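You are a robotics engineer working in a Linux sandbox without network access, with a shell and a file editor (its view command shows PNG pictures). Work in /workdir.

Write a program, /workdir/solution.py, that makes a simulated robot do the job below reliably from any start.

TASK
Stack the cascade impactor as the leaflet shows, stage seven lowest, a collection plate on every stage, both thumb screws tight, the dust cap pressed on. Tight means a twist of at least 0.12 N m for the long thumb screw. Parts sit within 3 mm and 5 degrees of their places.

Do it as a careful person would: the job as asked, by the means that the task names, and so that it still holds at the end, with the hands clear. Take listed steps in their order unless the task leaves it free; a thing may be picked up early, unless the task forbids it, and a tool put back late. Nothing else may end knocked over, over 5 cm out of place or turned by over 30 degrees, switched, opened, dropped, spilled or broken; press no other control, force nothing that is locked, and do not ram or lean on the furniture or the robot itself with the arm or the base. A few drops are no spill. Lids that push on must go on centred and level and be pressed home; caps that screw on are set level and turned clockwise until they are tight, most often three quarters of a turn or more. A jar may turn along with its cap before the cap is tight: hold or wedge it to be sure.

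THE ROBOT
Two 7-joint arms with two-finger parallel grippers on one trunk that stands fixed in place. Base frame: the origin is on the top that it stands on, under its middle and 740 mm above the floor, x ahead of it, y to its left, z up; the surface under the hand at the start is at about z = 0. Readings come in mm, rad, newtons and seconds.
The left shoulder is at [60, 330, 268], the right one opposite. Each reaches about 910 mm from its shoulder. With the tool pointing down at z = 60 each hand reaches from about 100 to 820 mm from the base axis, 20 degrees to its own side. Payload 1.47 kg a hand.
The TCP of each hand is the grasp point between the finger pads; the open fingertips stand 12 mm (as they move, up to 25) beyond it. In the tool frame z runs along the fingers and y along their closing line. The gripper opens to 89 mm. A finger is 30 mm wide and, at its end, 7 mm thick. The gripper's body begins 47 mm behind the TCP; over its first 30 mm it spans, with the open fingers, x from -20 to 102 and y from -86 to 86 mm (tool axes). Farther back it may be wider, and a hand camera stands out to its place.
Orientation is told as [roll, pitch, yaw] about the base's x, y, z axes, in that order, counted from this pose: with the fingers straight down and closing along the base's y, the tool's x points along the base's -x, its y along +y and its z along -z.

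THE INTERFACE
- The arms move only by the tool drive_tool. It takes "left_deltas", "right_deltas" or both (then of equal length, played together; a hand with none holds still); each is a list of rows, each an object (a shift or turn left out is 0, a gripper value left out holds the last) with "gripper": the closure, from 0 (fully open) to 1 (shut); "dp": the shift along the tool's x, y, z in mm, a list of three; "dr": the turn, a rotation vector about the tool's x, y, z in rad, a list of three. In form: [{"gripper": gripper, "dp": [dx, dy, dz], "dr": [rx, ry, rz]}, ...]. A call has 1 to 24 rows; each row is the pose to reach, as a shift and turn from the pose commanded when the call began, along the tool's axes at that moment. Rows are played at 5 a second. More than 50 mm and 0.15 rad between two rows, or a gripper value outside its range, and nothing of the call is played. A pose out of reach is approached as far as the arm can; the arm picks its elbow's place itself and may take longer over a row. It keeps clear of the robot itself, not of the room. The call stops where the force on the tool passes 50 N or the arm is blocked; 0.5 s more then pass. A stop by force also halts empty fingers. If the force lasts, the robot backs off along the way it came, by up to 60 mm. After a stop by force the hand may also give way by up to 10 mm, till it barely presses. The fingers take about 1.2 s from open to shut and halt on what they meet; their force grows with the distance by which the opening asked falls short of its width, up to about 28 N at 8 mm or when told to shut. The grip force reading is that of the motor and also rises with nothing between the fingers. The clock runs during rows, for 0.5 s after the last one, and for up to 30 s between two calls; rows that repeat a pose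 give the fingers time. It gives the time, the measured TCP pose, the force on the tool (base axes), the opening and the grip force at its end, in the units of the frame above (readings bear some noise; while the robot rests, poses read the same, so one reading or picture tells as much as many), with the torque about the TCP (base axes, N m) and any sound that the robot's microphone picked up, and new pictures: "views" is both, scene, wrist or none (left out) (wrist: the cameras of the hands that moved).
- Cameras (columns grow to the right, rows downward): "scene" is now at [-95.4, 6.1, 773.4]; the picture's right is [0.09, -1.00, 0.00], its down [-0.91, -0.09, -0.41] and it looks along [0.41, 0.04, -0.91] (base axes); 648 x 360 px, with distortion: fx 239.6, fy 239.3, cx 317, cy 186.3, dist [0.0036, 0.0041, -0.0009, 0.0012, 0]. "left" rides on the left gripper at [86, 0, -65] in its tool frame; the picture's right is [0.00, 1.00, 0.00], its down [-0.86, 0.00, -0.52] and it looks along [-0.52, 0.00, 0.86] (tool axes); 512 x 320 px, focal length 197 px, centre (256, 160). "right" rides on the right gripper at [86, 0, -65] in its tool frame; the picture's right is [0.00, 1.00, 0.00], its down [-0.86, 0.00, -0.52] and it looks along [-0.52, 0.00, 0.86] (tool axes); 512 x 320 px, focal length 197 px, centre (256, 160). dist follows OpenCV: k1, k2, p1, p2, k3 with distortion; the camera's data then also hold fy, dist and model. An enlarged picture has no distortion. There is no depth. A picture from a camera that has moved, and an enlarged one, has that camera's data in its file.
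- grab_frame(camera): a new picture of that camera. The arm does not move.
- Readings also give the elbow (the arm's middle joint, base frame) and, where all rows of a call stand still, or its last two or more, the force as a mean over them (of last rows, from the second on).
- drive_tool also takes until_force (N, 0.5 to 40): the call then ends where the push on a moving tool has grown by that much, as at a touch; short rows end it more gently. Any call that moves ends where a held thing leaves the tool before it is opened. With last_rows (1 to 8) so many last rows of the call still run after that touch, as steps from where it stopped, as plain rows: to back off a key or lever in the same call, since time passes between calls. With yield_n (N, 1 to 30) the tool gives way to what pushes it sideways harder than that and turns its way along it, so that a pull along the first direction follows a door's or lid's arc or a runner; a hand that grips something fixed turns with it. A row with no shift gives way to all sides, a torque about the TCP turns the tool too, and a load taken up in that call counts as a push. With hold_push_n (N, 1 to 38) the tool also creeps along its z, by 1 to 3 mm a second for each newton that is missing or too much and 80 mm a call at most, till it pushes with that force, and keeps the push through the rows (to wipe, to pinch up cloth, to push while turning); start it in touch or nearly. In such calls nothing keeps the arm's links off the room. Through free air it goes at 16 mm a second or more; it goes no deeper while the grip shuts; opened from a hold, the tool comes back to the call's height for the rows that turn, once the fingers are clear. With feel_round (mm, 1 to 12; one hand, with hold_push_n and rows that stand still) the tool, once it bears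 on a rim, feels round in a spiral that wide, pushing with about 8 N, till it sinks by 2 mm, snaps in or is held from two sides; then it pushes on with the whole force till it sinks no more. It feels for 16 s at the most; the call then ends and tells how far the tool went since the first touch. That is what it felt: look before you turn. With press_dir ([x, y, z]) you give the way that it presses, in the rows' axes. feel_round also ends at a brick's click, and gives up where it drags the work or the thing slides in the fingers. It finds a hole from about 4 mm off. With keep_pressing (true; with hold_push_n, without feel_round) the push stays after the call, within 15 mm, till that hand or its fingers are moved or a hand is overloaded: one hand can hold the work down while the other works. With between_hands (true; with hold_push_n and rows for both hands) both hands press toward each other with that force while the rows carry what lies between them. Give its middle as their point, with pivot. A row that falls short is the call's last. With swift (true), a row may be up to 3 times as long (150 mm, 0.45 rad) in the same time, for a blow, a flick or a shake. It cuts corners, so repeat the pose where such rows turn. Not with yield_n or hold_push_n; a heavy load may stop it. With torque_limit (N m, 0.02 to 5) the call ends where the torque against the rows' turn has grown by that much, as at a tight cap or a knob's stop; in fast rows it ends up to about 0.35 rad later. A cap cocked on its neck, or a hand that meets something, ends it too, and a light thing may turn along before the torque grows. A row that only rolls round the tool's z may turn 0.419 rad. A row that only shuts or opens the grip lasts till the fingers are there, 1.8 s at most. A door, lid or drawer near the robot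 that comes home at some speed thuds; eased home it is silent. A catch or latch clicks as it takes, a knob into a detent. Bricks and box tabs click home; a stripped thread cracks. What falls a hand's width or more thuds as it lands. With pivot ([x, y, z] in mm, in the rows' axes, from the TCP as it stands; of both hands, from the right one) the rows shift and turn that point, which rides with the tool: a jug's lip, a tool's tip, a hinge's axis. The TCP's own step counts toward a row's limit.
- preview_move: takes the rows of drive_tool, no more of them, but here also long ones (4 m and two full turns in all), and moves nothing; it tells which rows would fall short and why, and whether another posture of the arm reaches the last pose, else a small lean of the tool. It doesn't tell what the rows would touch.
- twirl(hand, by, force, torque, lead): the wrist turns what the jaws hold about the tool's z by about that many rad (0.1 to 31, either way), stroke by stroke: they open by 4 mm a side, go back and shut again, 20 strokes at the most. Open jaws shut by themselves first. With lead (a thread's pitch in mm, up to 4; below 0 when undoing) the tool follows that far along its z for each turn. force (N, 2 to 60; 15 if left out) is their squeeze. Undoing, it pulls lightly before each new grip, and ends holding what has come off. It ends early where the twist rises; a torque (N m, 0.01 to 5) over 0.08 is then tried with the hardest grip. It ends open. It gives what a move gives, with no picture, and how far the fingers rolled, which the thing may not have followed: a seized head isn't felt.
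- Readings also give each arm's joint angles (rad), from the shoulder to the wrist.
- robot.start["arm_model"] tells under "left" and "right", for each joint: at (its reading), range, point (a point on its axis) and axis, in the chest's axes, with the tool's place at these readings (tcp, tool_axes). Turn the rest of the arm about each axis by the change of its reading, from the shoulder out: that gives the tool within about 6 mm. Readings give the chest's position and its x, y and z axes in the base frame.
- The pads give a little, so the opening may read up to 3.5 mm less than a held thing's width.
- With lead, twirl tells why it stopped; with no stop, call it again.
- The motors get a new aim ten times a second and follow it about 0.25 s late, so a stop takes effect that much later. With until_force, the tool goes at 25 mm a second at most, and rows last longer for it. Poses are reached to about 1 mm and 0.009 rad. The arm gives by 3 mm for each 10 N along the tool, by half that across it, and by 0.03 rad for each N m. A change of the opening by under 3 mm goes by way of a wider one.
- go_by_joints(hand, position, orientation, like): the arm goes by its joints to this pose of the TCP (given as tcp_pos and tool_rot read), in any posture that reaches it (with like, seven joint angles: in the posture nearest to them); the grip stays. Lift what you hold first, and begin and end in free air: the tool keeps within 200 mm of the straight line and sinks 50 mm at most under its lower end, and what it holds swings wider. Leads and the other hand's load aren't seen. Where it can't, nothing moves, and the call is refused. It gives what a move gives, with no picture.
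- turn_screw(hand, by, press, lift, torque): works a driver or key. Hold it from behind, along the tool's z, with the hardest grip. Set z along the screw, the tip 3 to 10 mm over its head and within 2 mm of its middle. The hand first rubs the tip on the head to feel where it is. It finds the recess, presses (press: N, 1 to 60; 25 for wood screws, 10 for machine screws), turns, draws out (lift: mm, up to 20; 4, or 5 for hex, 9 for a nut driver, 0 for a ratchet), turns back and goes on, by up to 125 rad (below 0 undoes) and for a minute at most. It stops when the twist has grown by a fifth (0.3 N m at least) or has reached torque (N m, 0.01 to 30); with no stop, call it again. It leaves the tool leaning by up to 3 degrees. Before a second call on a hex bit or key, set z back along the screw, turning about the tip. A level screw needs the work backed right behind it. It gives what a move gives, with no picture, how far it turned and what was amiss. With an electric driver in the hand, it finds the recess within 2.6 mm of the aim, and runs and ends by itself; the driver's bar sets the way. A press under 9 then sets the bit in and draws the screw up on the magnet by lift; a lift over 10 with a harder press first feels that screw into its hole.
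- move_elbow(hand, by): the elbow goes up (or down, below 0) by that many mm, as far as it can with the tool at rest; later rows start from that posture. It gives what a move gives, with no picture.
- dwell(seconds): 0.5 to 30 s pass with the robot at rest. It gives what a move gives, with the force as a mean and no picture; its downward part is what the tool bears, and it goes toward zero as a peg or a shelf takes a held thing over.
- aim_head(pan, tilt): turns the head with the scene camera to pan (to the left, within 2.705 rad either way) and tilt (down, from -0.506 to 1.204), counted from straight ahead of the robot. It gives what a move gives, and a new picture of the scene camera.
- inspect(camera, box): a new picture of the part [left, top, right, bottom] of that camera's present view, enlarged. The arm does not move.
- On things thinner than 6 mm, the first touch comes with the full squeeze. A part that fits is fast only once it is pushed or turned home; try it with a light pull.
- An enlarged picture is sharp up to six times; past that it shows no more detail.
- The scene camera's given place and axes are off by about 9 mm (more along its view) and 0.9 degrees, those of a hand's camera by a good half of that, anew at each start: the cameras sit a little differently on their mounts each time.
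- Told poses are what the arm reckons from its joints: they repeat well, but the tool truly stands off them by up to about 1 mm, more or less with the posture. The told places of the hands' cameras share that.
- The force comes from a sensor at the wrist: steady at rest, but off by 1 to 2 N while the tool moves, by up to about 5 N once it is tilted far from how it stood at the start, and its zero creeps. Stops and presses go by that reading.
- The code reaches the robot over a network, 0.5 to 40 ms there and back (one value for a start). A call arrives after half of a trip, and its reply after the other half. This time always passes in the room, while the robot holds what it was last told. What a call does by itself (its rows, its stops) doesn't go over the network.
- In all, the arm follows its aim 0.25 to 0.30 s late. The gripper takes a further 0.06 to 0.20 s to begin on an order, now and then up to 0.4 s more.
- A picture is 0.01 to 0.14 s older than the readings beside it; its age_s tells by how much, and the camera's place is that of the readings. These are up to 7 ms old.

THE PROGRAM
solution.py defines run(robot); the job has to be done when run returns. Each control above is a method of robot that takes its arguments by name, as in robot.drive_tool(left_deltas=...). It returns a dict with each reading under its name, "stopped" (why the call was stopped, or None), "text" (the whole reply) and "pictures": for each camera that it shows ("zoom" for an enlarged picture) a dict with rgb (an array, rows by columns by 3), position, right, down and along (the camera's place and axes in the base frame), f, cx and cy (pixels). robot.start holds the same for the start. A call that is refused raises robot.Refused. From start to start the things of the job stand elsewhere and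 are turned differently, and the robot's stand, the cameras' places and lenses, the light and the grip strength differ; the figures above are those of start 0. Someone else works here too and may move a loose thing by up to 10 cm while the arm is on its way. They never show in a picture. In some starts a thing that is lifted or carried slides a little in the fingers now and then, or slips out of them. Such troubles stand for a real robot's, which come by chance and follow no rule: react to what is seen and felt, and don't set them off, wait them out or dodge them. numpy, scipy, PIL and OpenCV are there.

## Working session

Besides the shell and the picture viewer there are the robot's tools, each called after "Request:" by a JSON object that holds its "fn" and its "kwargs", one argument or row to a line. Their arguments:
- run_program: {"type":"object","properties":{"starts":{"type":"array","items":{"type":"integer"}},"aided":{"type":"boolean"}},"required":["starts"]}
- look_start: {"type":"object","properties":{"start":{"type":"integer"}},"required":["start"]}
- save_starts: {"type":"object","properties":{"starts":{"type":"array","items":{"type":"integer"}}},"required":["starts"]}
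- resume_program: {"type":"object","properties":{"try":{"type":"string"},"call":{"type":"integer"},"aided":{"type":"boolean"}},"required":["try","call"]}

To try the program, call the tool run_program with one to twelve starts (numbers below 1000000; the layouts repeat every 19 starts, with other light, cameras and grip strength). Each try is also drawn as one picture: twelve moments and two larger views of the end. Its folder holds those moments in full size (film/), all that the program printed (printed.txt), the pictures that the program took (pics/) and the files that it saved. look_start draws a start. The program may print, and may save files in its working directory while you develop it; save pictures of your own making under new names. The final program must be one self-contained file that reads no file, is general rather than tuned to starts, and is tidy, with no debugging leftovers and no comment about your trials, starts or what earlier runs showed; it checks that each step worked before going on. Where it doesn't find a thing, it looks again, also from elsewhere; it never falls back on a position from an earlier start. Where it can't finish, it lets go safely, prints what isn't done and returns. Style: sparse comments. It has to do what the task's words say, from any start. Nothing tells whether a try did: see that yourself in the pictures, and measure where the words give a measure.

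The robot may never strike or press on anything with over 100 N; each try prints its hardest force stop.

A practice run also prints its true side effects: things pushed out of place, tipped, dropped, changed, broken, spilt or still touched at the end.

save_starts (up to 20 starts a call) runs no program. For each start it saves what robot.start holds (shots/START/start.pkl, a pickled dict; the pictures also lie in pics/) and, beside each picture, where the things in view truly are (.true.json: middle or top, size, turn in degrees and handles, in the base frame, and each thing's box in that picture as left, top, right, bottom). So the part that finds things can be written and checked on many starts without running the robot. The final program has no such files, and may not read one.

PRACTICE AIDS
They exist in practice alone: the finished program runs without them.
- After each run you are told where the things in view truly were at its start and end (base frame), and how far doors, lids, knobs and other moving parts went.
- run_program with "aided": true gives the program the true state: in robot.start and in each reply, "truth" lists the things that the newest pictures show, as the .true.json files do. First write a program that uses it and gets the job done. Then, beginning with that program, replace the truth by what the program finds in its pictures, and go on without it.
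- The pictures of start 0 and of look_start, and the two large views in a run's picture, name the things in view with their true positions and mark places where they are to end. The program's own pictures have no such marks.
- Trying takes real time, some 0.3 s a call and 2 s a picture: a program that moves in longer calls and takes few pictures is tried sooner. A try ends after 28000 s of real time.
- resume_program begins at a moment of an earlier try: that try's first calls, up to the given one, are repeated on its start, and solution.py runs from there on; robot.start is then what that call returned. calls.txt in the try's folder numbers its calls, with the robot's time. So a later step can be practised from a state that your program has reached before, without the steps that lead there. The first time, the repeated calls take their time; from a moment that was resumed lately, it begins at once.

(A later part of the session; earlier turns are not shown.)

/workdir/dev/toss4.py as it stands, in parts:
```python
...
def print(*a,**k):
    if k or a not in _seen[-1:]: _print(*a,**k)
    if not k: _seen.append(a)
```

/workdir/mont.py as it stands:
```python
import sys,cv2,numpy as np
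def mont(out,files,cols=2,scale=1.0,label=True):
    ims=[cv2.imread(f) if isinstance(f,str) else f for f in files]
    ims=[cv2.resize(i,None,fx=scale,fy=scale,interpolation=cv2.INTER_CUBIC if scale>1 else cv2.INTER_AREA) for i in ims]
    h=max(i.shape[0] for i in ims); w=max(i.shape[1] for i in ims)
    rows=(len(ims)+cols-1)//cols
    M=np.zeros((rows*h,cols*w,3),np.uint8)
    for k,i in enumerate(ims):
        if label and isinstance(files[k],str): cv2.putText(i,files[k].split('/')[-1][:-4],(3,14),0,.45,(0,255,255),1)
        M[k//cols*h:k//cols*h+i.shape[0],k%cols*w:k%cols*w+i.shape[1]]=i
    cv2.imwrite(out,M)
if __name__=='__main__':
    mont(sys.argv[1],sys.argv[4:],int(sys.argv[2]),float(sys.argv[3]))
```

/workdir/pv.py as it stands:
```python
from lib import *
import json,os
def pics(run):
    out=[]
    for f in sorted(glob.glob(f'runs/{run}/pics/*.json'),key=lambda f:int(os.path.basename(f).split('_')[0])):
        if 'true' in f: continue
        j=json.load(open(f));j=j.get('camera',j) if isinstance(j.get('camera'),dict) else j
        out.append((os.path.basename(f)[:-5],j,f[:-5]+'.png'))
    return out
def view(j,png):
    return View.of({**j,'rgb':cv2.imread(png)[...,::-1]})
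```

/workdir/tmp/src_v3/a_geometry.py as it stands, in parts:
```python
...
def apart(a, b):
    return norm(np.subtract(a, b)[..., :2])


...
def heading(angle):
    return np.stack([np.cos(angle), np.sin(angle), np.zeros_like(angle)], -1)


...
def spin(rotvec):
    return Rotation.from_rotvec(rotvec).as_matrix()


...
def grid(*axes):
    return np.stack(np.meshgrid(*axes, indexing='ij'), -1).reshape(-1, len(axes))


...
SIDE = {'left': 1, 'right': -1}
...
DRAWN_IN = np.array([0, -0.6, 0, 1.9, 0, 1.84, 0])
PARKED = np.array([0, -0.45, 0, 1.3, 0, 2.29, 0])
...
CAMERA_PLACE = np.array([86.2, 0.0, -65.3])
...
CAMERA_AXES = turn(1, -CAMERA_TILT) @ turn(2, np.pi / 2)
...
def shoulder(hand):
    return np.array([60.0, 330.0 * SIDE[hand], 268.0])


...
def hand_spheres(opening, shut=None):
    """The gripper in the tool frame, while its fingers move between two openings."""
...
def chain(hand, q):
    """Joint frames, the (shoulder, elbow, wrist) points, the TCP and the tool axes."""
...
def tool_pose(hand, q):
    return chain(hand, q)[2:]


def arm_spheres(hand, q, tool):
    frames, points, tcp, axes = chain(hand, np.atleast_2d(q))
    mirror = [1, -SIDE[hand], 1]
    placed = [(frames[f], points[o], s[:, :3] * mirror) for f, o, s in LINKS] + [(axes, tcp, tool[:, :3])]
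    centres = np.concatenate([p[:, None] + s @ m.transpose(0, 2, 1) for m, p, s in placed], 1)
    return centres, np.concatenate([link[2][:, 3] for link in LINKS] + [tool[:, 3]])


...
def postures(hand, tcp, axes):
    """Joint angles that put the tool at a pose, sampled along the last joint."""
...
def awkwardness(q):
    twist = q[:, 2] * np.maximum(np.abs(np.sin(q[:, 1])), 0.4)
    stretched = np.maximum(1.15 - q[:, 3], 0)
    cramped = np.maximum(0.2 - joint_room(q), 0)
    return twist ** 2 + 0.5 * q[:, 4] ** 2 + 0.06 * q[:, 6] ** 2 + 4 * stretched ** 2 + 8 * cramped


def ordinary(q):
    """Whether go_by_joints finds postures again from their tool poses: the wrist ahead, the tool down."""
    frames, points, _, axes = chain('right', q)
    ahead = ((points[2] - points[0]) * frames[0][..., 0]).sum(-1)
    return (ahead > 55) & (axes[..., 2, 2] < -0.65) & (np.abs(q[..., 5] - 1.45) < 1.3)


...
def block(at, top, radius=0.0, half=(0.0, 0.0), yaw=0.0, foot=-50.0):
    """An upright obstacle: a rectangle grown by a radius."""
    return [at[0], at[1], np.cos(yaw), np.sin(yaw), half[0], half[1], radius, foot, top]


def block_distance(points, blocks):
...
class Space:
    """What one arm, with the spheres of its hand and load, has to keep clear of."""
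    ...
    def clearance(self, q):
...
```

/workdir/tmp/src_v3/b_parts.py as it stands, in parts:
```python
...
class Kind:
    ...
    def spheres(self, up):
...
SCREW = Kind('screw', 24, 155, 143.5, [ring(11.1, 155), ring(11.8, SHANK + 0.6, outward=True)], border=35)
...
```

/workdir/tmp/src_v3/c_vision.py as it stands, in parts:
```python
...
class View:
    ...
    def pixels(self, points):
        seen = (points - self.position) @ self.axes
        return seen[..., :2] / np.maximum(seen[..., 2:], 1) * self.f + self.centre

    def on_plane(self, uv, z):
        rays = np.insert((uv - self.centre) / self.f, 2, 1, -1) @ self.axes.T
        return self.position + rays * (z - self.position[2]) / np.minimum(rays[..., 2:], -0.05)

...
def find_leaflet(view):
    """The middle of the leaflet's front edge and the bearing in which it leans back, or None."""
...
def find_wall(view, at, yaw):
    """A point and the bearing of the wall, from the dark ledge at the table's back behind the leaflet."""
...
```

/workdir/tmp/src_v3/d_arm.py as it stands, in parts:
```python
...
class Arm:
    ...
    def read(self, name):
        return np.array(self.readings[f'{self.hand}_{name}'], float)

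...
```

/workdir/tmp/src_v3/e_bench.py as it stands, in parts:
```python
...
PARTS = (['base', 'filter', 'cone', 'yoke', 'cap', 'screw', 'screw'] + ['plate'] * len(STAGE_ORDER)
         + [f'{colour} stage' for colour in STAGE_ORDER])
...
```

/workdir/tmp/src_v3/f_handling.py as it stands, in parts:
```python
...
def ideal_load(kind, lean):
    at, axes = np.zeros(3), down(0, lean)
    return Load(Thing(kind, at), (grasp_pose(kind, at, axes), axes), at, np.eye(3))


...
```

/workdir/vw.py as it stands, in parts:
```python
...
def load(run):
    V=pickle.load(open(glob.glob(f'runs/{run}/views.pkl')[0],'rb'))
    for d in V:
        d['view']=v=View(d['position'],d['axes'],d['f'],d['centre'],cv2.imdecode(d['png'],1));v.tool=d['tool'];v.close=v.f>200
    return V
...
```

```bash
cd /workdir; cat lib.py | head -40; cat > t56.py <<'EOF'
from pv import *
import sys
run=sys.argv[1];lo=int(sys.argv[2])
for name,j,png in pics(run):
    if int(name.split('_')[0])>=lo:
        v=view(j,png)
        c=v.on_plane(v.size/2.0,0)
        print(name,np.round(v.position),np.round(c[:2]),int(v.f))
EOF
python3 t56.py 045_start247 640 | awk 'NR%1==0' | cut -c1-80 | tail -120 | column -c 200
```

```text
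import glob,pickle,time,sys
for _f in sorted(glob.glob('/workdir/src/[a-z]_*.py')): exec(compile(open(_f).read(),_f,'exec'))
np.set_printoptions(precision=2,suppress=True,linewidth=150)
from mont import montbash: column: command not found
```

```bash
cd /workdir; python3 t56.py 045_start247 880 | tail -44
```

```text
894_left [332.  92. 374.] [170. 254.] 197
895_zoom [332.  92. 374.] [234. 196.] 956
896_zoom [332.  92. 374.] [233. 197.] 693
901_left [  43. -255.  395.] [ 50. -16.] 197
902_zoom [  43. -255.  395.] [ 275. -191.] 372
903_zoom [  43. -256.  394.] [425. 240.] 371
904_zoom [  42. -256.  394.] [-182. -176.] 371
905_zoom [  42. -256.  394.] [-305.  260.] 371
919_zoom [-445. -185.  227.] [-420. -125.] 512
921_zoom [-489.  -80.  228.] [-438. -115.] 457
923_zoom [-358.  -97.  228.] [-419. -119.] 517
935_zoom [-474.  -36.  228.] [-421.  -67.] 422
937_zoom [-448. -134.  228.] [-418.  -80.] 426
939_zoom [-342.  -73.  228.] [-411.  -79.] 589
965_left [332.  92. 375.] [169. 250.] 197
966_zoom [332.  92. 375.] [234. 196.] 970
967_zoom [332.  92. 375.] [233. 198.] 693
970_right [ 230. -132.  395.] [ -1. -62.] 197
971_zoom [ 230. -132.  395.] [228. 109.] 372
972_zoom [ 230. -132.  395.] [-150.  368.] 371
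973_zoom [ 230. -132.  395.] [  93. -329.] 371
974_zoom [ 230. -132.  395.] [-363. -333.] 371
977_zoom [-231. -422.  229.] [-182. -383.] 426
979_zoom [-205. -325.  229.] [-165. -374.] 426
981_zoom [-134. -448.  229.] [-173. -399.] 426
986_left [-182.  228.  394.] [-6. 64.] 197
987_zoom [-182.  228.  394.] [-286.   12.] 372
988_zoom [-182.  228.  394.] [ -64. -385.] 371
989_zoom [-182.  228.  394.] [ 28. 344.] 371
990_zoom [-182.  228.  394.] [438. 145.] 371
998_zoom [-437. -103.  228.] [-401.  -54.] 457
1000_zoom [-436.   20.  228.] [-403.  -33.] 460
1002_zoom [-332.  -60.  228.] [-392.  -36.] 517
1010_zoom [-440. -233.  228.] [-404. -184.] 458
1012_zoom [-342. -208.  228.] [-392. -173.] 460
1015_zoom [-456. -122.  229.] [-412. -166.] 444
1017_zoom [-455. -167.  228.] [-430. -108.] 517
1019_zoom [-505.  -80.  228.] [-444. -105.] 515
1021_zoom [-367. -117.  228.] [-426.  -92.] 512
1028_zoom [274. 123. 239.] [311. 176.] 457
1031_zoom [360. 235. 239.] [314. 191.] 441
1034_zoom [260. 235. 330.] [306. 188.] 570
```

```bash
cd /workdir; cat > t57.py <<'EOF'
from pv import *
P=pics('045_start247')
for name,j,png in P[:6]: print(name,j.get('f'))
name,j,png=[p for p in P if 'scene' in p[0]][1 if P[0][0].startswith('000') else 0]
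print(name)
v=view(j,png)
l=find_leaflet(v);print(l);print(find_wall(v,*l))
EOF
python3 t57.py
```

```text
000_left 197.2
000_scene 263.4
000_right 197.2
007_scene 263.4
008_zoom 745.1
009_zoom 744.2
007_scene
(array([543.08,  19.7 ,   0.  ]), np.float64(-0.8086618287232983))
(array([ 740.42, -178.93,    0.  ]), np.float64(-0.7886618287232985))
```

```bash
cd /workdir; cat > t58.py <<'EOF'
from lib import *
im=cv2.imread('runs/045_start247/film.png')[600:,640:]
cv2.imwrite('tmp/m.png',cv2.resize(im,None,fx=2,fy=2,interpolation=cv2.INTER_CUBIC))
P=np.array([[276,-118,8],[-15,-169,163],[-71,-129,163],[369,315,20],[305,412,6],[273,154,162]],float)
U=np.array([[311,132],[352,249],[343,264],[159,134],[156,157],[198,181]],float)
K=np.array([[246.3,0,320],[0,246.3,200],[0,0,1]])
ok,r,t=cv2.solvePnP(P,U,K,None,flags=cv2.SOLVEPNP_SQPNP)
R=cv2.Rodrigues(r)[0];pos=-R.T@t[:,0];print(pos,R.T,cv2.projectPoints(P,r,t,K,None)[0][:,0]-U)
axes=R.T@CAMERA_AXES.T;tcp=pos-axes@CAMERA_PLACE;print(tcp,axes)
w=np.array([740.42,-178.93,0]);n=heading(-0.7887)
print('cam to wall',(w-pos)@n,'tcp',(w-tcp)@n)
q=postures('right',tcp,axes);q=q[np.argsort(awkwardness(q))][:40:8]
for x in q:
    c,rad=arm_spheres('right',x,hand_spheres(50));d=(w-c[0])@n-rad;print(x,d.min(),d.argmin(),c[0][d.argmin()])
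EOF
python3 t58.py
```

```text
[ 502.24 -318.68  591.  ] [[-0.3  -0.76 -0.58]
 [-0.94  0.12  0.32]
 [-0.17  0.64 -0.75]] [[ 0.85 -1.42]
 [-0.19  0.97]
 [-0.46 -0.9 ]
 [ 1.83  0.38]
 [-1.08  0.  ]
 [-0.88  1.03]]
[ 413.51 -281.63  541.52] [[ 0.95 -0.3  -0.11]
 [-0.27 -0.94  0.21]
 [-0.16 -0.17 -0.97]]
cam to wall 68.7174981669728 tcp 157.53615733515863
[ 0.33 -0.07 -0.34  1.16  0.23  2.14  0.4 ] 40.9498318434856 37 [ 504.45 -321.8   604.18]
[ 1.59 -0.34 -1.16  1.17 -0.09  2.11  0.7 ] 40.94983184348595 37 [ 504.45 -321.8   604.18]
[ 1.82 -0.54 -1.08  1.16 -0.3   2.16  0.9 ] 28.71708064749548 29 [ 407.9  -420.86  765.79]
[-1.94 -0.53  1.08  1.08  0.8   2.43 -0.1 ] 40.94983184348588 37 [ 504.45 -321.8   604.18]
[ 2.2  -0.87 -0.8   1.1  -0.7   2.35  1.25] 2.8084217552594524 29 [ 439.91 -425.58  761.28]
```

View /workdir/tmp/m.png

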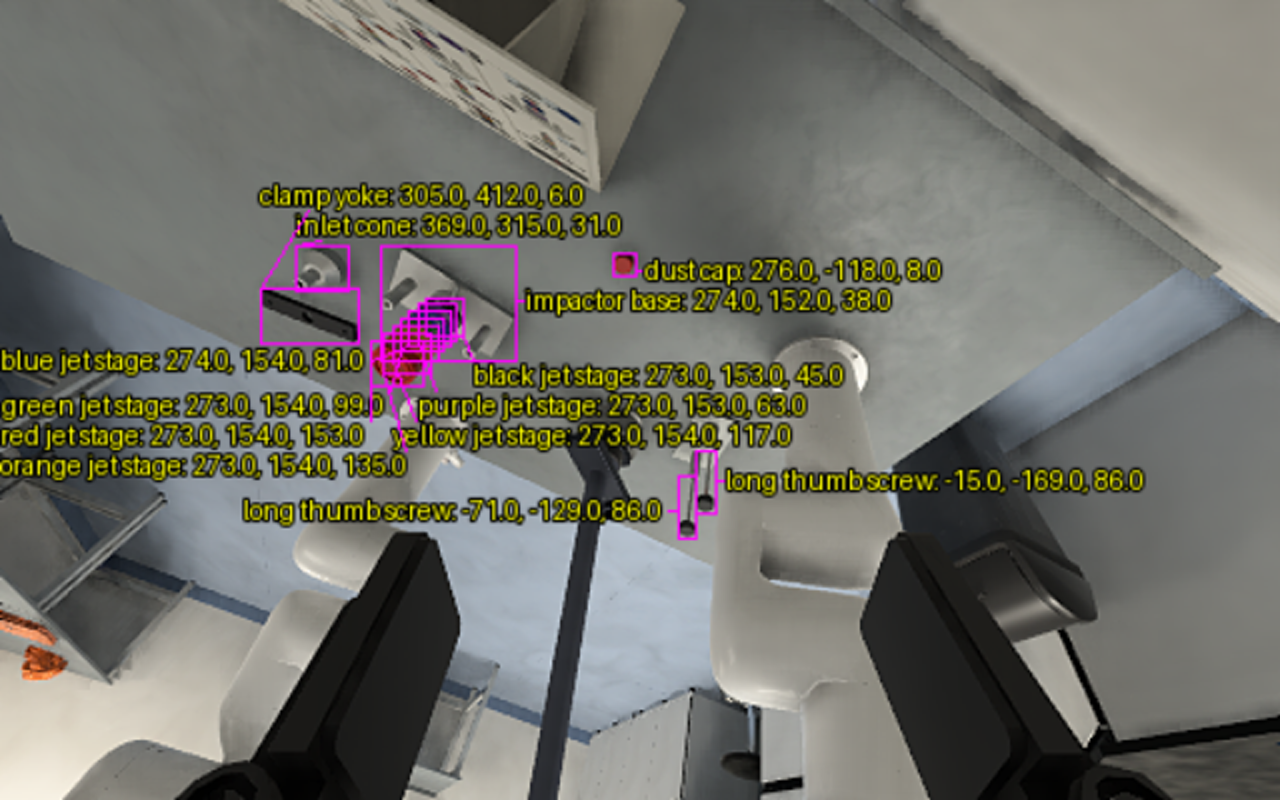

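```bash
cd /workdir; grep -c DEVIATED runs/04[0-4]*/debug.txt runs/03[7-9]*/debug.txt | grep -v ':0' ; grep -h DEVIATED runs/04[0-4]*/debug.txt runs/03[7-9]*/debug.txt | head -20; cat dev/replay.py; cat sim.py; cat build.py
```

```text
runs/037_start227/debug.txt:3
327 DEVIATED left [ 0.97  0.01  0.29  2.3  -0.01  0.83 -0.05] [ 1.42  0.01 -0.17  2.29  0.01  0.83 -0.06]
328 DEVIATED left [ 0.97  0.01  0.29  2.3  -0.01  0.83 -0.05] [ 1.42  0.01 -0.17  2.29  0.01  0.83 -0.06]
329 DEVIATED left [ 0.97  0.01  0.29  2.3  -0.01  0.83 -0.05] [ 1.42  0.01 -0.17  2.29  0.01  0.83 -0.06]
def run(robot):
    np.set_printoptions(precision=2,suppress=True,linewidth=200)
    j=Job(robot);L,R=j.arms
    for arm in j.arms:
        azimuth = bearing(arm.pose[0] - shoulder(arm.hand)) * joint_signs(arm.hand)[0]
        arm.jump(np.array([azimuth, -0.6, 0, 1.9, 0, 1.84, arm.joints[6]]))
        arm.jump(PARKED + azimuth * np.eye(7)[0])
    j.call('aim_head',pan=0,tilt=1.2)
    L.jump(np.array([.8,-.45,0,1.3,0,2.29,0]))
    for q in ([1.5,-0.45,0,1.3,0,2.29,0],[2.52,-0.45,0.03,1.29,0.02,2.29,-0.04],[0.86,-0.95,-0.41,1.83,0.68,1.93,0.28]):
        t=j.readings['time'];R.jump(np.array(q));print(np.array(q),R.joints,R.read('elbow'),round(j.readings['time']-t,1))
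    print(j.readings['text'][-600:])
"""Kinematic stand-in for the robot with perfect perception: checks flow and planning."""
import lib,traceback
from chk import *
from multiprocessing import Pool
M=pickle.load(open('tmp/maps.pkl','rb'))
KINDS={k.name:k for k in (BASE,STAGE,PLATE,FILTER,CONE,YOKE,SCREW,CAP)}
OUT=[];VERB='-v' in sys.argv
def dbg(*a):
    if VERB and a[0] not in('load','locate','grip','tip','yoke','hole',None): print('  ',*a)
    if a[0]=='seen' and (float(a[5][5:])>1.2): OUT.append('g%s'%a[5][5:-1])
    if a[0]=='over': OUT.append(a[1][0]+('(%.2f)'%a[2] if abs(a[2])>.05 else '')+(a[3][5:-1] if float(a[3][5:])>1.2 else ''))
    if a[0]=='route' and a[1]>60: OUT.append('R%d/%d/%d'%a[2:])
    if a[0]=='aside': OUT.append('relay')
    if a[0] in('FAILED WAY','TROUBLE','make way','ease'): OUT.append('<%s %s %s>'%(a[0],a[1],str(a[2])[:40] if a[0] in('TROUBLE','ease') else ''))
    if a[0]=='roll range' and a[1][1]-a[1][0]<5.5: OUT.append('roll%.1f'%(a[1][1]-a[1][0]))
lib.DEBUG=dbg;lib._state=lambda j:None;lib.print=lambda *a:None
def picture(self,box=None):
    v=self.camera(*self.pose);v.told=v;v.tool=self.pose;self.robot.pics+=1;return v
Arm.picture=picture
View.fit=lambda s,o,at,axes,*a,**k:(np.array(at,float),axes,.6)
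Bench.scan=lambda *a:None
Bench.mosaic=lambda s,v,*a:v
Job.review_stack=lambda *a:None
_b=Blocked.__init__
def bi(s,m): _b(s,m);VERB and print('    blocked:',m)
Blocked.__init__=bi
def ex(view,kind,at,across,depth=0,yaw=None):
    t=[t for t in J[0].things+J[0].stack if t.kind is kind and norm(t.at-at)<across]
    return Thing(kind,t[0].at,t[0].yaw,t[0].colour,.6) if t else None
lib.examine=ex;J=[None]
class Robot:
    class Refused(Exception): pass
    def __init__(s,start):
        s.start=start;s.q={h:np.array(start[h+'_joint angles']) for h in SIDE};s.w={h:89. for h in SIDE};s.calls=s.pics=0;s.tw=0
    def out(s,stopped=None,text=''):
        s.calls+=1;r=dict(stopped=stopped,text=text)
        for h,q in s.q.items():
            p,ax=tool_pose(h,q);r.update({h+'_joint angles':q,h+'_tcp_pos':p,h+'_tool_rot':Rotation.from_matrix(ax@DOWN).as_euler('xyz'),h+'_grip_width':s.w[h],h+'_force':[0,0,20],h+'_finger_force':28})
        return r
    def arm(s,h): return J[0].arms[h=='right']
    def meets(s,h,q):
        a=s.arm(h);c,r=arm_spheres(h,q,hand_spheres(s.w[h]));o=J[0].body(J[0].other(a))
        g=(sphere_gap(c[:,COLUMN:],r[COLUMN:],MAST[:,:3],MAST[:,3]).min()-12,sphere_gap(c[:,COLUMN:],r[COLUMN:],o[:,:3],o[:,3]).min()-20,sphere_gap(c[:,OUTER_LINKS:],r[OUTER_LINKS:],c[:,:INNER_LINKS],r[:INNER_LINKS]).min()-20)
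        if VERB and min(g)<0: print('meets',g)
        return min(g)<0
    def touch(s,h,q,what):
        j=J[0];c,r=arm_spheres(h,q,hand_spheres(s.w[h]));p=tool_pose(h,np.atleast_2d(q))[0]
        near=[t for t in j.things+j.stack if what=='d' and apart(t.at,p[-1])<22 and t.kind is not BASE]
        b=MAST_FOOT+ARM_FEET+j.fixtures+j.screw_stand+[b for t in j.things+j.stack if t not in near for b in t.blocks()]
        g=(block_distance(c[:,COLUMN:],b)-r[COLUMN:]).min()
        if g<-.5 and (j.stack or what=='j' or not j.named('base') or apart(j.base.at,p[-1])>60): OUT.append('<TOUCH %s %.0f>'%(what,g))
    def go_by_joints(s,hand,position,orientation,like):
        qq=np.linspace(s.q[hand],like,30)
        if J[0].things and (s.meets(hand,qq[3:]) or not ordinary(qq[-1])): raise s.Refused('no way')
        s.touch(hand,qq,'j');s.q[hand]=np.array(like);return s.out()
    def play(s,k,real):
        h='left' if 'left_deltas' in k else 'right';a=s.arm(h);p,ax=a.aim;q=s.q[h];rows=k[h+'_deltas'];j=J[0];stop=None
        if k.get('until_force') and real:
            step=norm(np.array(rows[0]['dp']));tot=norm(np.array(rows[-1]['dp']));f=sys._getframe()
            while f.f_code.co_name not in('lower','insert_screw','touch_top','attempt','one'): f=f.f_back
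            n=f.f_code.co_name
            if step<=1.01 and (ax@rows[0]['dp'])[2]<-.3 and n!='attempt':
                left={'lower':lambda:a.height_over(f.f_locals['goal']),'insert_screw':lambda:a.height_over(70.7*UP),'touch_top':lambda:p[2]-f.f_locals['tcp'][2]}[n]()
                if left<tot: rows=[{'dp':np.array(rows[-1]['dp'])*left/tot,'dr':[0,0,0]}];stop='touch'
        if len(rows)>6 and all('dp' in r and norm(np.array(r['dr']))<1e-3 for r in rows): rows=rows[::-4][::-1]
        for r in rows:
            if 'gripper' in r:
                w=89*(1-r['gripper']);t=[t for t in j.things+j.stack+[Thing(POST,j.post(x)) for b in j.named('base') for x in (1,-1)] if t.kind is not BASE and norm(grasp_pose(t.kind,t.at,ax)-p)<4]
                s.w[h]=max(w,t[0].kind.width) if t else w
            if 'dp' in r or 'dr' in r:
                if 'dp' in r: qq,ok=follow(h,q[None],p+ax@r['dp'],ax@spin(r['dr']));ok=[joint_room(qq[0])>0 and norm(tool_pose(h,qq[0])[0]-p-ax@r['dp'])<2]
                else: qq=s.q[h][None]+np.eye(7)[6]*r['dr'][2]*joint_signs(h)[6];ok=[abs(qq[0,6])<3.05]
                if not ok[0] or s.meets(h,qq):
                    if real: s.q[h]=q;OUT.append('<SHORT %s>'%ok[0])
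                    return s.out(None,'out of reach, would fall short')
                q=qq[0]
                if real: s.touch(h,q,'d')
        if real: s.q[h]=q
        return s.out(stop)
    def drive_tool(s,**k): return s.play(k,True)
    def preview_move(s,**k): return s.play(k,False)
    def dwell(s,**k): return s.out()
    def twirl(s,hand,by,**k):
        s.tw+=by;s.q[hand]=s.q[hand]+np.eye(7)[6]*min(by,4)*joint_signs(hand)[6];s.w[hand]=32
        if s.tw>4: s.tw=0;return s.out('torque asked')
        return s.out()
def job(lay):
    r=Robot(pickle.load(open(f'shots/{lay%19}/start.pkl','rb')));j=J[0]=Job(r)
    for a in j.arms: a.jump(PARKED+np.eye(7)[0]*.5)
    things,j.fixtures,_=M[lay%19]
    L=pickle.load(open(glob.glob(f'runs/01[012]_start{57+lay%19}/log.pkl')[0],'rb'));T=uniq(L['T'])
    for k,at,yaw,c,s in things:
        if k not in('plate','filter'): j.note(Thing(KINDS[k],at,yaw,c,s))
    for t in T:
        n=short(t['name']);k=KINDS.get(n.split()[-1])
        if k: j.note(Thing(k,[*t['centre'][:2],8*(k is SCREW)],np.radians(t['yaw']),n.split()[0] if k is STAGE else None,1))
    j.on_table+=[t.at for t in j.things];j.cells=np.zeros((1,3));j.unseen=np.ones(1)
    return j
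def one(lay):
    j=job(lay);t0=time.time();txt=[]
    try:
        for name,step in j.steps():
            OUT.clear()
            if VERB: print(name)
            try: j.attempt(name,step)
            finally:
                if len(''.join(OUT))>1: txt.append(name[:3]+':'+','.join(OUT)[:170])
    except Trouble as e: txt.append('FAILED')
    except Exception: txt.append(traceback.format_exc()[-500:])
    print(lay,'%.0fs'%(time.time()-t0),j.call.__self__.robot.calls,j.call.__self__.robot.pics,' '.join(txt),flush=True);return None
if __name__=='__main__':
    L=[int(x) for x in sys.argv[1:] if x!='-v'] or sorted(M)
    with Pool(2) as p: p.map(one,L,1)
import sys,glob,base64,zlib
parts=sorted(glob.glob('/workdir/src/[a-z]_*.py'))
s=''.join(open(p).read().rstrip('\n')+'\n' for p in parts)
for extra in sys.argv[1:]:
    if extra.endswith('.pkl'): s+='\nimport base64,zlib\nSTATE=pickle.loads(zlib.decompress(base64.b64decode(%r)))\n'%base64.b64encode(zlib.compress(open(extra,'rb').read()))
    else: s+='\n\n'+open(extra).read()
open('/workdir/solution.py','w').write(s)
compile(s,'solution.py','exec')
print(len(s.split('\n')),'lines')
```

```bash
cd /workdir; export OMP_NUM_THREADS=1; cat > t59.py <<'EOF'
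from lib import *
M=pickle.load(open('tmp/maps.pkl','rb'))
for lay in sorted(M):
    w=M[lay][1][-1]
    print(lay,[int(block_distance(shoulder(h),[w])) for h in SIDE],end=' | ')
print()
for q in (PARKED,DRAWN_IN):
    c,r=arm_spheres('right',q,hand_spheres(89));d=apart(c[0],shoulder('right'))+r;print(d.max(),c[0][d.argmax()],tool_pose('right',q)[0])
    c,r=arm_spheres('right',q+np.eye(7)[6]*3,hand_spheres(89));d=apart(c[0],shoulder('right'))+r;print(d.max())
EOF
python3 t59.py
sed -e 's/        if g<-.5 and/        s.wall=min(getattr(s,"wall",999),(block_distance(c[:,COLUMN:],j.fixtures[-1:])-r[COLUMN:]).min()) if j.fixtures else 999\n        if g<-.5 and/' -e "s/print(lay,'%.0fs'/print(lay,'wall %.0f'%j.call.__self__.robot.wall,'%.0fs'/" sim.py > sim2.py; time python3 sim2.py | cut -c1-60
```

```text
0 [778, 306] | 1 [808, 333] | 2 [750, 286] | 3 [731, 733] | 4 [807, 342] | 5 [687, 695] | 6 [272, 746] | 7 [814, 350] | 8 [710, 695] | 9 [695, 689] | 10 [784, 335] | 11 [779, 307] | 12 [788, 320] | 14 [316, 776] | 15 [708, 695] | 16 [826, 346] | 17 [655, 646] | 18 [281, 751] | 
313.2604567643647 [ 349.26 -330.    671.39] [ 262.39 -330.    592.26]
270.8517432316122
374.44443479597123 [ 410.44 -330.    538.22] [ 323.57 -330.    459.08]
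332.01888730557886
0 wall 25 23s 564 153 pla:g1.3,relay,r pla:g1.2,relay,r pla:
1 wall 20 30s 577 153 pla:R708/130/6,g1.9,relay,l pla:g2.1,r
2 wall 23 19s 532 149 fil:relay,l pla:R50/164/6,l pla:g1.7,l
3 wall 262 22s 554 149 bla:l1.2 pur:g1.3,relay,r blu:g1.4,re
4 wall 22 26s 561 153 fil:relay,l bla:<make way yoke >,relay
5 wall 41 24s 540 145 blu:g1.8,relay,r pla:g1.3,l pla:g1.9,r
6 wall 121 18s 540 153 yel:relay,r ora:g1.2,relay,r red:g1.4
7 wall 173 19s 538 149 bla:<make way yoke >,relay,l cap:g2.0
9 wall 183 24s 563 157 bla:<make way yoke >,g1.2,relay,r pur
8 wall 178 40s 660 176 sur:<ease [175. 354.   0.] [ 37.24 -2
10 wall 23 25s 523 145 pla:g1.4,R1185/304/7,l cap:g1.2,relay
11 wall 135 21s 533 149 fil:g2.2,relay,r pla:g1.4,l yok:g2.4
14 wall 166 22s 540 153 fil:r1.3 bla:relay,r1.3 pla:r1.3 pur
12 wall 25 34s 528 145 pur:g1.6,l pla:<FAILED WAY right >,g1
15 wall 25 24s 562 153 fil:g2.3,relay,l blu:g3.1,relay,r pla
16 wall 33 21s 522 145 pla:g1.4,relay,l
18 wall 91 20s 543 153 bla:relay,r gre:relay,r pla:g1.3,rela
17 wall 148 34s 634 172 sur:<ease [183. 309.   0.] [ 41.53 -
real	3m47.937s
user	7m23.505s
sys	0m1.177s
```

```bash
cd /workdir; cat >> t58.py <<'EOF'
v=View(pos,R.T,246.3,(320,200),im)
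for uv in ([830,0],[1010,135],[1195,270]): p=v.on_plane(np.array(uv)/2.,0);print('front',p,(p-w)@n)
for uv in ([865,0],[1040,135],[1215,270]): p=v.on_plane(np.array(uv)/2.,0);print('back',p,(p-w)@n)
for uv in ([1005,450],[1225,325]): p=v.on_plane(np.array(uv)/2.,-740);print('floor',p,(p-w)@n)
EOF
python3 t58.py | tail -8; cat > t60.py <<'EOF'
from pv import *
import sys
for run in sorted(glob.glob('runs/04[05]_start*')+glob.glob('runs/03[789]_start*')):
    run=run[5:];s=int(run.split('start')[1])
    if s%19 not in (0,1,2,4,10,12): continue
    P=pics(run);S=[p for p in P if 'scene' in p[0] and not p[0].startswith('000')]
    if not S: continue
    name,j,png=S[0];v=view(j,png);l=find_leaflet(v)
    if not l: print(run,'none');continue
    w,a=find_wall(v,*l);print(s%19,run,'leaf-wall %.0f'%apart(w,l[0]),'dyaw %.2f'%(a-l[1]),'shoulder %.0f'%((w-shoulder('right'))@heading(a)))
EOF
OMP_NUM_THREADS=1 python3 t60.py | sort -n
```

```text
front [ 466.74 -380.61    0.  ] -49.80658992855603
front [ 310.77 -536.27    0.  ] -49.29150779998084
front [ 122.15 -727.96    0.  ] -46.23207892892942
back [ 457.84 -409.32    0.  ] -35.705514554252154
back [ 303.76 -561.84    0.  ] -36.08825103117803
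back [ 118.19 -745.55    0.  ] -36.54924178669947
floor [-938.77 -915.08 -740.  ] -661.1828392583676
floor [ -533.57 -1349.4   -740.  ] -67.48648510935436
0 037_start228 leaf-wall 270 dyaw 0.02 shoulder 331
0 045_start247 leaf-wall 280 dyaw 0.02 shoulder 372
1 037_start229 leaf-wall 215 dyaw 0.00 shoulder 324
1 045_start248 leaf-wall 230 dyaw -0.01 shoulder 335
2 037_start230 leaf-wall 270 dyaw 0.02 shoulder 274
2 045_start249 leaf-wall 270 dyaw 0.02 shoulder 280
4 037_start232 leaf-wall 260 dyaw -0.01 shoulder 336
4 045_start251 leaf-wall 260 dyaw -0.01 shoulder 311
10 040_start238 leaf-wall 255 dyaw -0.12 shoulder 315
12 037_start221 leaf-wall 255 dyaw -0.04 shoulder 328
12 040_start240 leaf-wall 265 dyaw -0.04 shoulder 333
```

```bash
cd /workdir; cat > t61.py <<'EOF'
from pv import *
import sys
ims=[]
for run in sys.argv[1:]:
    P=pics(run);name,j,png=[p for p in P if 'scene' in p[0] and not p[0].startswith('000')][0]
    v=view(j,png);l=find_leaflet(v);w,a=find_wall(v,*l)
    im=cv2.resize(np.clip(v.rgb*1.3,0,255).astype(np.uint8)[...,::-1],None,fx=2,fy=2,interpolation=cv2.INTER_CUBIC).copy()
    for s in np.arange(-900,900,60):
        for d,c in ((0,(0,0,255)),(-50,(0,255,0))):
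            u=v.pixels(w+d*heading(a)+s*heading(a+np.pi/2))*2+.5;cv2.circle(im,tuple(int(x) for x in u),1,c,-1)
    ims.append(im[:,640:]);print(run,l,w,a)
cv2.imwrite('tmp/m.png',np.hstack(ims))
EOF
OMP_NUM_THREADS=1 python3 t61.py 045_start247 037_start228
```

```text
045_start247 (array([543.08,  19.7 ,   0.  ]), np.float64(-0.8086618287232983)) [ 740.42 -178.93    0.  ] -0.7886618287232985
037_start228 (array([514.02,  29.36,   0.  ]), np.float64(-0.8152121272225341)) [ 703.06 -163.43    0.  ] -0.7952121272225343
```

View /workdir/tmp/m.png

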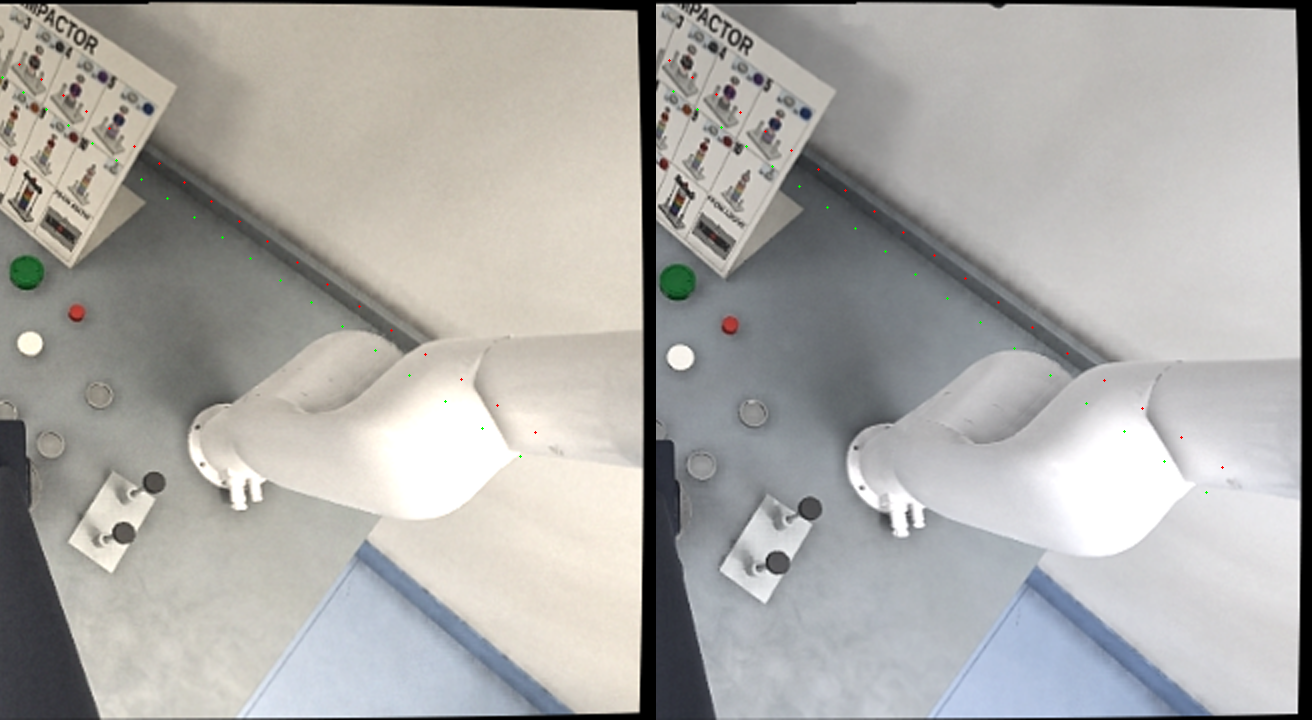

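```bash
cd /workdir; export OMP_NUM_THREADS=1; grep -m3 -h "calib\|seen" runs/037_start228/debug.txt | cut -c1-250; cat > t62.py <<'EOF'
from pv import *
import re
from multiprocessing import Pool
lib=sys.modules['lib'];lib.DEBUG=lambda *a:None
def skew(view,m): return View(view.position+view.axes@m[:3],view.axes@spin(m[3:]),view.f,view.centre,view.rgb)
def one(run):
    s=int(run.split('start')[1]);st=sorted(glob.glob(f'runs/{run}/state*.pkl'),key=lambda f:int(re.findall(r'state(\d+)',f)[0]))
    if not st: return
    S=pickle.load(open(st[0],'rb'))
    if S['stack']: return
    P=[p for p in pics(run) if 'scene' in p[0] and not p[0].startswith('000')]
    if not P: return
    v=view(*P[0][1:]);txt=open(f'runs/{run}/debug.txt').read()
    seen={}
    for n,x,y in re.findall(r"seen .*?\('([a-z ]+)', array\(\[\s*([-\d.]+)\s*,\s*([-\d.]+)",txt): seen.setdefault(n,np.array([float(x),float(y),0]))
    marks=re.findall(r"calib \w+ ([a-z ]+) \d",txt)
    mp=[np.array([float(x) for x in m.split()]) for m in re.findall(r"calib .*?\] \[.*?\] \[(.*?)\]",txt)]
    rough={((t['colour']+' ') if t['colour'] else '')+t['kind']:t['at'] for t in S['things'] if t['rough']}
    names=[n for n in rough if n in seen and PARTS.count(n)==1 and n not in marks and apart(rough[n],seen[n])<60]
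    out=[]
    for sub in ([],[n for n in names if min(apart(seen[n],m) for m in mp)<170],names):
        x=np.zeros(6)
        if sub:
            uv=v.pixels(np.array([rough[n] for n in sub]));T=np.array([seen[n] for n in sub])
            x=least_squares(lambda x:np.r_[x[:3]/[6,6,12],x[3:]/0.012,(skew(v,x).pixels(T)-uv).ravel()/0.5],x,loss='soft_l1',x_scale='jac').x
        w=skew(v,x);l=find_leaflet(w)
        if not l: return
        out.append((len(sub),l,find_wall(w,*l),x))
    return s,run,seen,out
if __name__=='__main__':
    R=[r[5:] for r in sorted(glob.glob('runs/0[34]*_start*'))]
    with Pool(2) as p: res=[r for r in p.map(one,R,1) if r]
    pickle.dump(res,open('tmp/walls.pkl','wb'));print(len(res))
EOF
time python3 t62.py
```

```text
37 calib left black stage 6 [-2.71  2.97 -6.32] [ 6.79 -5.47 -4.18] [424.27 206.95  21.97] [-0.39  0.04 -0.01 -0.79 -1.59 -0.25  0.17  1.15  0.36 -0.05  2.7  -0.17  0.18 -2.04  0.23  0.94  0.02 -0.11]
53 calib right green stage 6 [ 1.79 -2.95  3.89] [ 2.25 -5.14 -3.75] [350.02 -39.09  22.01] [ 0.7   0.15  0.12  1.15  0.1   0.25 -0.26 -0.88 -0.46 -0.79 -2.37 -0.34 -0.46  0.57  0.08 -0.03  1.46  0.35]
58 seen filter right [221.43 -41.87   0.  ] ('filter', array([223.64, -41.58,   0.34]), 0.7) cost 0.31 [ 1.02 -0.    0.04  2.75  0.    0.39  0.01]
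44
real	1m29.272s
user	2m48.210s
sys	0m1.406s
```

```bash
cd /workdir; cat > t63.py <<'EOF'
from lib import *
res=pickle.load(open('tmp/walls.pkl','rb'))
D=[]
for s,run,seen,out in sorted(res,key=lambda r:r[0]%19):
    near=min(SIDE,key=lambda h:(out[0][2][0]-shoulder(h))@heading(out[0][2][1]))
    d=[(w-shoulder(near))@heading(a) for n,l,(w,a),x in out]
    ref=np.median([seen[n] for n in seen if 'stage' in n],0) if len([n for n in seen if 'stage' in n])==7 else np.full(3,np.nan)
    e=[(l[0]-ref)@heading(l[1]) for n,l,w,x in out];f=[(w-ref)@heading(a) for n,l,(w,a),x in out]
    print(s%19,s,[o[0] for o in out],'wall-shoulder',np.round(d),'leaf-ref',np.round(e),'wall-ref',np.round(f))
    D.append([d[0]-d[2],d[1]-d[2]])
print(np.std(D,0),np.mean(D,0))
EOF
python3 t63.py
```

```text
0 209 [0, 1, 1] wall-shoulder [317. 331. 331.] leaf-ref [nan nan nan] wall-ref [nan nan nan]
0 209 [0, 3, 8] wall-shoulder [317. 329. 335.] leaf-ref [190. 206. 203.] wall-ref [458. 475. 471.]
0 228 [0, 4, 9] wall-shoulder [331. 331. 333.] leaf-ref [207. 205. 206.] wall-ref [475. 462. 474.]
1 210 [0, 3, 7] wall-shoulder [322. 324. 308.] leaf-ref [278. 272. 274.] wall-ref [518. 512. 509.]
1 210 [0, 3, 8] wall-shoulder [322. 325. 324.] leaf-ref [278. 275. 277.] wall-ref [518. 515. 517.]
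1 229 [0, 5, 9] wall-shoulder [324. 330. 333.] leaf-ref [274. 281. 282.] wall-ref [487. 500. 501.]
2 230 [0, 3, 10] wall-shoulder [274. 287. 249.] leaf-ref [213. 222. 214.] wall-ref [477. 501. 468.]
3 212 [0, 4, 7] wall-shoulder [708. 674. 695.] leaf-ref [259. 265. 263.] wall-ref [496. 497. 495.]
3 212 [0, 4, 8] wall-shoulder [703. 673. 697.] leaf-ref [259. 266. 266.] wall-ref [491. 497. 498.]
3 231 [0, 3, 8] wall-shoulder [699. 713. 705.] leaf-ref [250. 256. 257.] wall-ref [482. 484. 485.]
4 232 [0, 3, 9] wall-shoulder [336. 344. 346.] leaf-ref [313. 315. 319.] wall-ref [575. 577. 585.]
5 214 [0, 5, 7] wall-shoulder [714. 723. 721.] leaf-ref [236. 236. 237.] wall-ref [554. 560. 561.]
5 214 [0, 5, 8] wall-shoulder [714. 723. 724.] leaf-ref [236. 236. 237.] wall-ref [554. 560. 560.]
5 233 [0, 5, 9] wall-shoulder [671. 668. 666.] leaf-ref [201. 201. 201.] wall-ref [508. 503. 503.]
6 215 [0, 5, 7] wall-shoulder [270. 285. 283.] leaf-ref [280. 283. 284.] wall-ref [499. 501. 501.]
6 215 [0, 5, 8] wall-shoulder [275. 284. 286.] leaf-ref [280. 281. 282.] wall-ref [497. 499. 500.]
6 234 [0, 5, 9] wall-shoulder [272. 284. 284.] leaf-ref [281. 286. 287.] wall-ref [497. 507. 508.]
7 235 [0, 2, 9] wall-shoulder [313. 300. 314.] leaf-ref [212. 206. 208.] wall-ref [525. 515. 516.]
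8 217 [0, 3, 5] wall-shoulder [692. 706. 705.] leaf-ref [244. 255. 254.] wall-ref [503. 519. 519.]
8 217 [0, 2, 4] wall-shoulder [701. 711. 711.] leaf-ref [244. 255. 255.] wall-ref [513. 524. 525.]
8 236 [0, 3, 5] wall-shoulder [674. 662. 661.] leaf-ref [230. 222. 222.] wall-ref [489. 467. 467.]
9 237 [0, 4, 9] wall-shoulder [736. 721. 713.] leaf-ref [240. 240. 236.] wall-ref [502. 492. 488.]
10 238 [0, 3, 10] wall-shoulder [315. 342. 329.] leaf-ref [225. 235. 236.] wall-ref [526. 545. 546.]
11 220 [0, 5, 7] wall-shoulder [340. 335. 322.] leaf-ref [360. 355. 343.] wall-ref [547. 538. 530.]
11 220 [0, 1, 1] wall-shoulder [339. 343. 343.] leaf-ref [nan nan nan] wall-ref [nan nan nan]
11 239 [0, 5, 9] wall-shoulder [343. 336. 337.] leaf-ref [349. 347. 347.] wall-ref [560. 552. 552.]
12 69 [0, 2, 7] wall-shoulder [325. 320. 336.] leaf-ref [273. 274. 276.] wall-ref [539. 547. 554.]
12 69 [0, 3, 8] wall-shoulder [325. 328. 329.] leaf-ref [273. 275. 275.] wall-ref [539. 541. 553.]
12 221 [0, 3, 9] wall-shoulder [328. 333. 339.] leaf-ref [277. 274. 274.] wall-ref [539. 545. 552.]
12 240 [0, 3, 9] wall-shoulder [333. 339. 334.] leaf-ref [279. 276. 275.] wall-ref [550. 535. 534.]
13 222 [0, 4, 10] wall-shoulder [340. 329. 328.] leaf-ref [248. 235. 237.] wall-ref [543. 520. 522.]
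13 241 [0, 1, 2] wall-shoulder [293. 324. 324.] leaf-ref [208. 234. 234.] wall-ref [490. 526. 526.]
14 71 [0, 3, 8] wall-shoulder [314. 318. 307.] leaf-ref [308. 302. 307.] wall-ref [542. 531. 543.]
14 71 [0, 2, 9] wall-shoulder [315. 346. 320.] leaf-ref [308. 328. 312.] wall-ref [542. 577. 546.]
14 223 [0, 3, 10] wall-shoulder [297. 296. 287.] leaf-ref [305. 293. 296.] wall-ref [527. 507. 513.]
15 224 [0, 2, 10] wall-shoulder [686. 705. 703.] leaf-ref [268. 273. 266.] wall-ref [538. 549. 547.]
15 243 [0, 2, 10] wall-shoulder [682. 677. 677.] leaf-ref [258. 251. 251.] wall-ref [530. 523. 523.]
16 73 [0, 1, 8] wall-shoulder [346. 331. 331.] leaf-ref [233. 214. 213.] wall-ref [525. 494. 503.]
16 73 [0, 1, 8] wall-shoulder [346. 330. 334.] leaf-ref [232. 214. 214.] wall-ref [525. 495. 494.]
16 225 [0, 1, 9] wall-shoulder [350. 333. 327.] leaf-ref [229. 212. 214.] wall-ref [510. 493. 480.]
17 226 [0, 1, 3] wall-shoulder [638. 635. 640.] leaf-ref [280. 277. 274.] wall-ref [501. 498. 500.]
17 245 [0, 0, 0] wall-shoulder [594. 594. 594.] leaf-ref [261. 261. 261.] wall-ref [470. 470. 470.]
18 227 [0, 4, 9] wall-shoulder [296. 296. 299.] leaf-ref [274. 270. 277.] wall-ref [501. 496. 505.]
18 246 [0, 4, 9] wall-shoulder [300. 291. 293.] leaf-ref [261. 258. 260.] wall-ref [487. 481. 488.]
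[12.43 10.25] [-0.54  1.24]
```

```bash
cd /workdir; export OMP_NUM_THREADS=1; cat > t64.py <<'EOF'
from lib import *
G=grid(np.arange(-1.1,-.2,.05),np.arange(.75,2.0,.05),np.arange(1.8,2.75,.05))
Q=np.zeros((len(G),7));Q[:,[1,3,5]]=G
fr,pts,tcp,ax=chain('right',Q);ahead=(pts[2]-pts[0])[:,0]
Q=Q[ordinary(Q)&(ahead>75)]
far=np.array([[0,5000,0,1.]]);out=[]
for tool in (hand_spheres(89),np.vstack([hand_spheres(24),ideal_load(SCREW,0).spheres()])):
    rad=np.zeros(len(Q));cl=np.full(len(Q),999.)
    for q7 in np.arange(-3,3.1,.75):
        q=Q+np.eye(7)[6]*q7;c,r=arm_spheres('right',q,tool)
        rad=np.maximum(rad,(apart(c,shoulder('right'))+r).max(1));cl=np.minimum(cl,Space('right',tool,[block((0,5000),1)],far).clearance(q))
    out.append((rad,cl))
rad=np.maximum(out[0][0],out[1][0]);cl=np.minimum(out[0][1],out[1][1])
for lim in (16,19,22,26,30):
    k=np.flatnonzero(cl>lim)
    for i in k[np.argsort(rad[k])[:3]]: print(lim,Q[i],rad[i].round(),cl[i].round(),tool_pose('right',Q[i])[0],tool_pose('right',Q[i])[1][:,2])
for q in (PARKED,DRAWN_IN): print(Space('right',hand_spheres(89),[block((0,5000),1)],far).clearance(q+np.outer(np.arange(-3,3.1,.75),np.eye(7)[6])))
EOF
python3 t64.py
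```

```text
16 [ 0.   -0.5   0.    1.25  0.    2.7   0.  ] 211.0 18.0 [ 139.86 -330.    595.51] [-0.3   0.   -0.95]
16 [ 0.   -0.55  0.    1.35  0.    2.65  0.  ] 212.0 18.0 [ 140.81 -330.    581.22] [-0.3   0.   -0.95]
16 [ 0.   -0.6   0.    1.45  0.    2.6   0.  ] 212.0 17.0 [ 141.55 -330.    565.51] [-0.3   0.   -0.95]
19 [ 0.   -0.45  0.    1.15  0.    2.7   0.  ] 220.0 26.0 [ 151.61 -330.    608.53] [-0.26  0.   -0.97]
19 [ 0.   -0.5   0.    1.25  0.    2.65  0.  ] 221.0 26.0 [ 152.77 -330.    595.71] [-0.26  0.   -0.97]
19 [ 0.   -0.55  0.    1.35  0.    2.6   0.  ] 222.0 26.0 [ 153.72 -330.    581.42] [-0.26  0.   -0.97]
22 [ 0.   -0.45  0.    1.15  0.    2.7   0.  ] 220.0 26.0 [ 151.61 -330.    608.53] [-0.26  0.   -0.97]
22 [ 0.   -0.5   0.    1.25  0.    2.65  0.  ] 221.0 26.0 [ 152.77 -330.    595.71] [-0.26  0.   -0.97]
22 [ 0.   -0.55  0.    1.35  0.    2.6   0.  ] 222.0 26.0 [ 153.72 -330.    581.42] [-0.26  0.   -0.97]
26 [ 0.   -0.5   0.    1.25  0.    2.65  0.  ] 221.0 26.0 [ 152.77 -330.    595.71] [-0.26  0.   -0.97]
26 [ 0.   -0.55  0.    1.35  0.    2.6   0.  ] 222.0 26.0 [ 153.72 -330.    581.42] [-0.26  0.   -0.97]
26 [ 0.   -0.6   0.    1.45  0.    2.55  0.  ] 223.0 27.0 [ 154.46 -330.    565.71] [-0.26  0.   -0.97]
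30 [ 0.   -0.4   0.    1.05  0.    2.7   0.  ] 229.0 32.0 [ 163.13 -330.    620.69] [-0.21  0.   -0.98]
30 [ 0.   -0.45  0.    1.15  0.    2.65  0.  ] 230.0 35.0 [ 164.49 -330.    609.37] [-0.21  0.   -0.98]
30 [ 0.   -0.5   0.    1.25  0.    2.6   0.  ] 231.0 35.0 [ 165.65 -330.    596.55] [-0.21  0.   -0.98]
[68.38 84.85 76.14 85.53 91.7  87.48 76.44 83.32 69.18]
[96.39 96.39 96.39 96.39 96.39 96.39 96.39 96.39 96.39]
```

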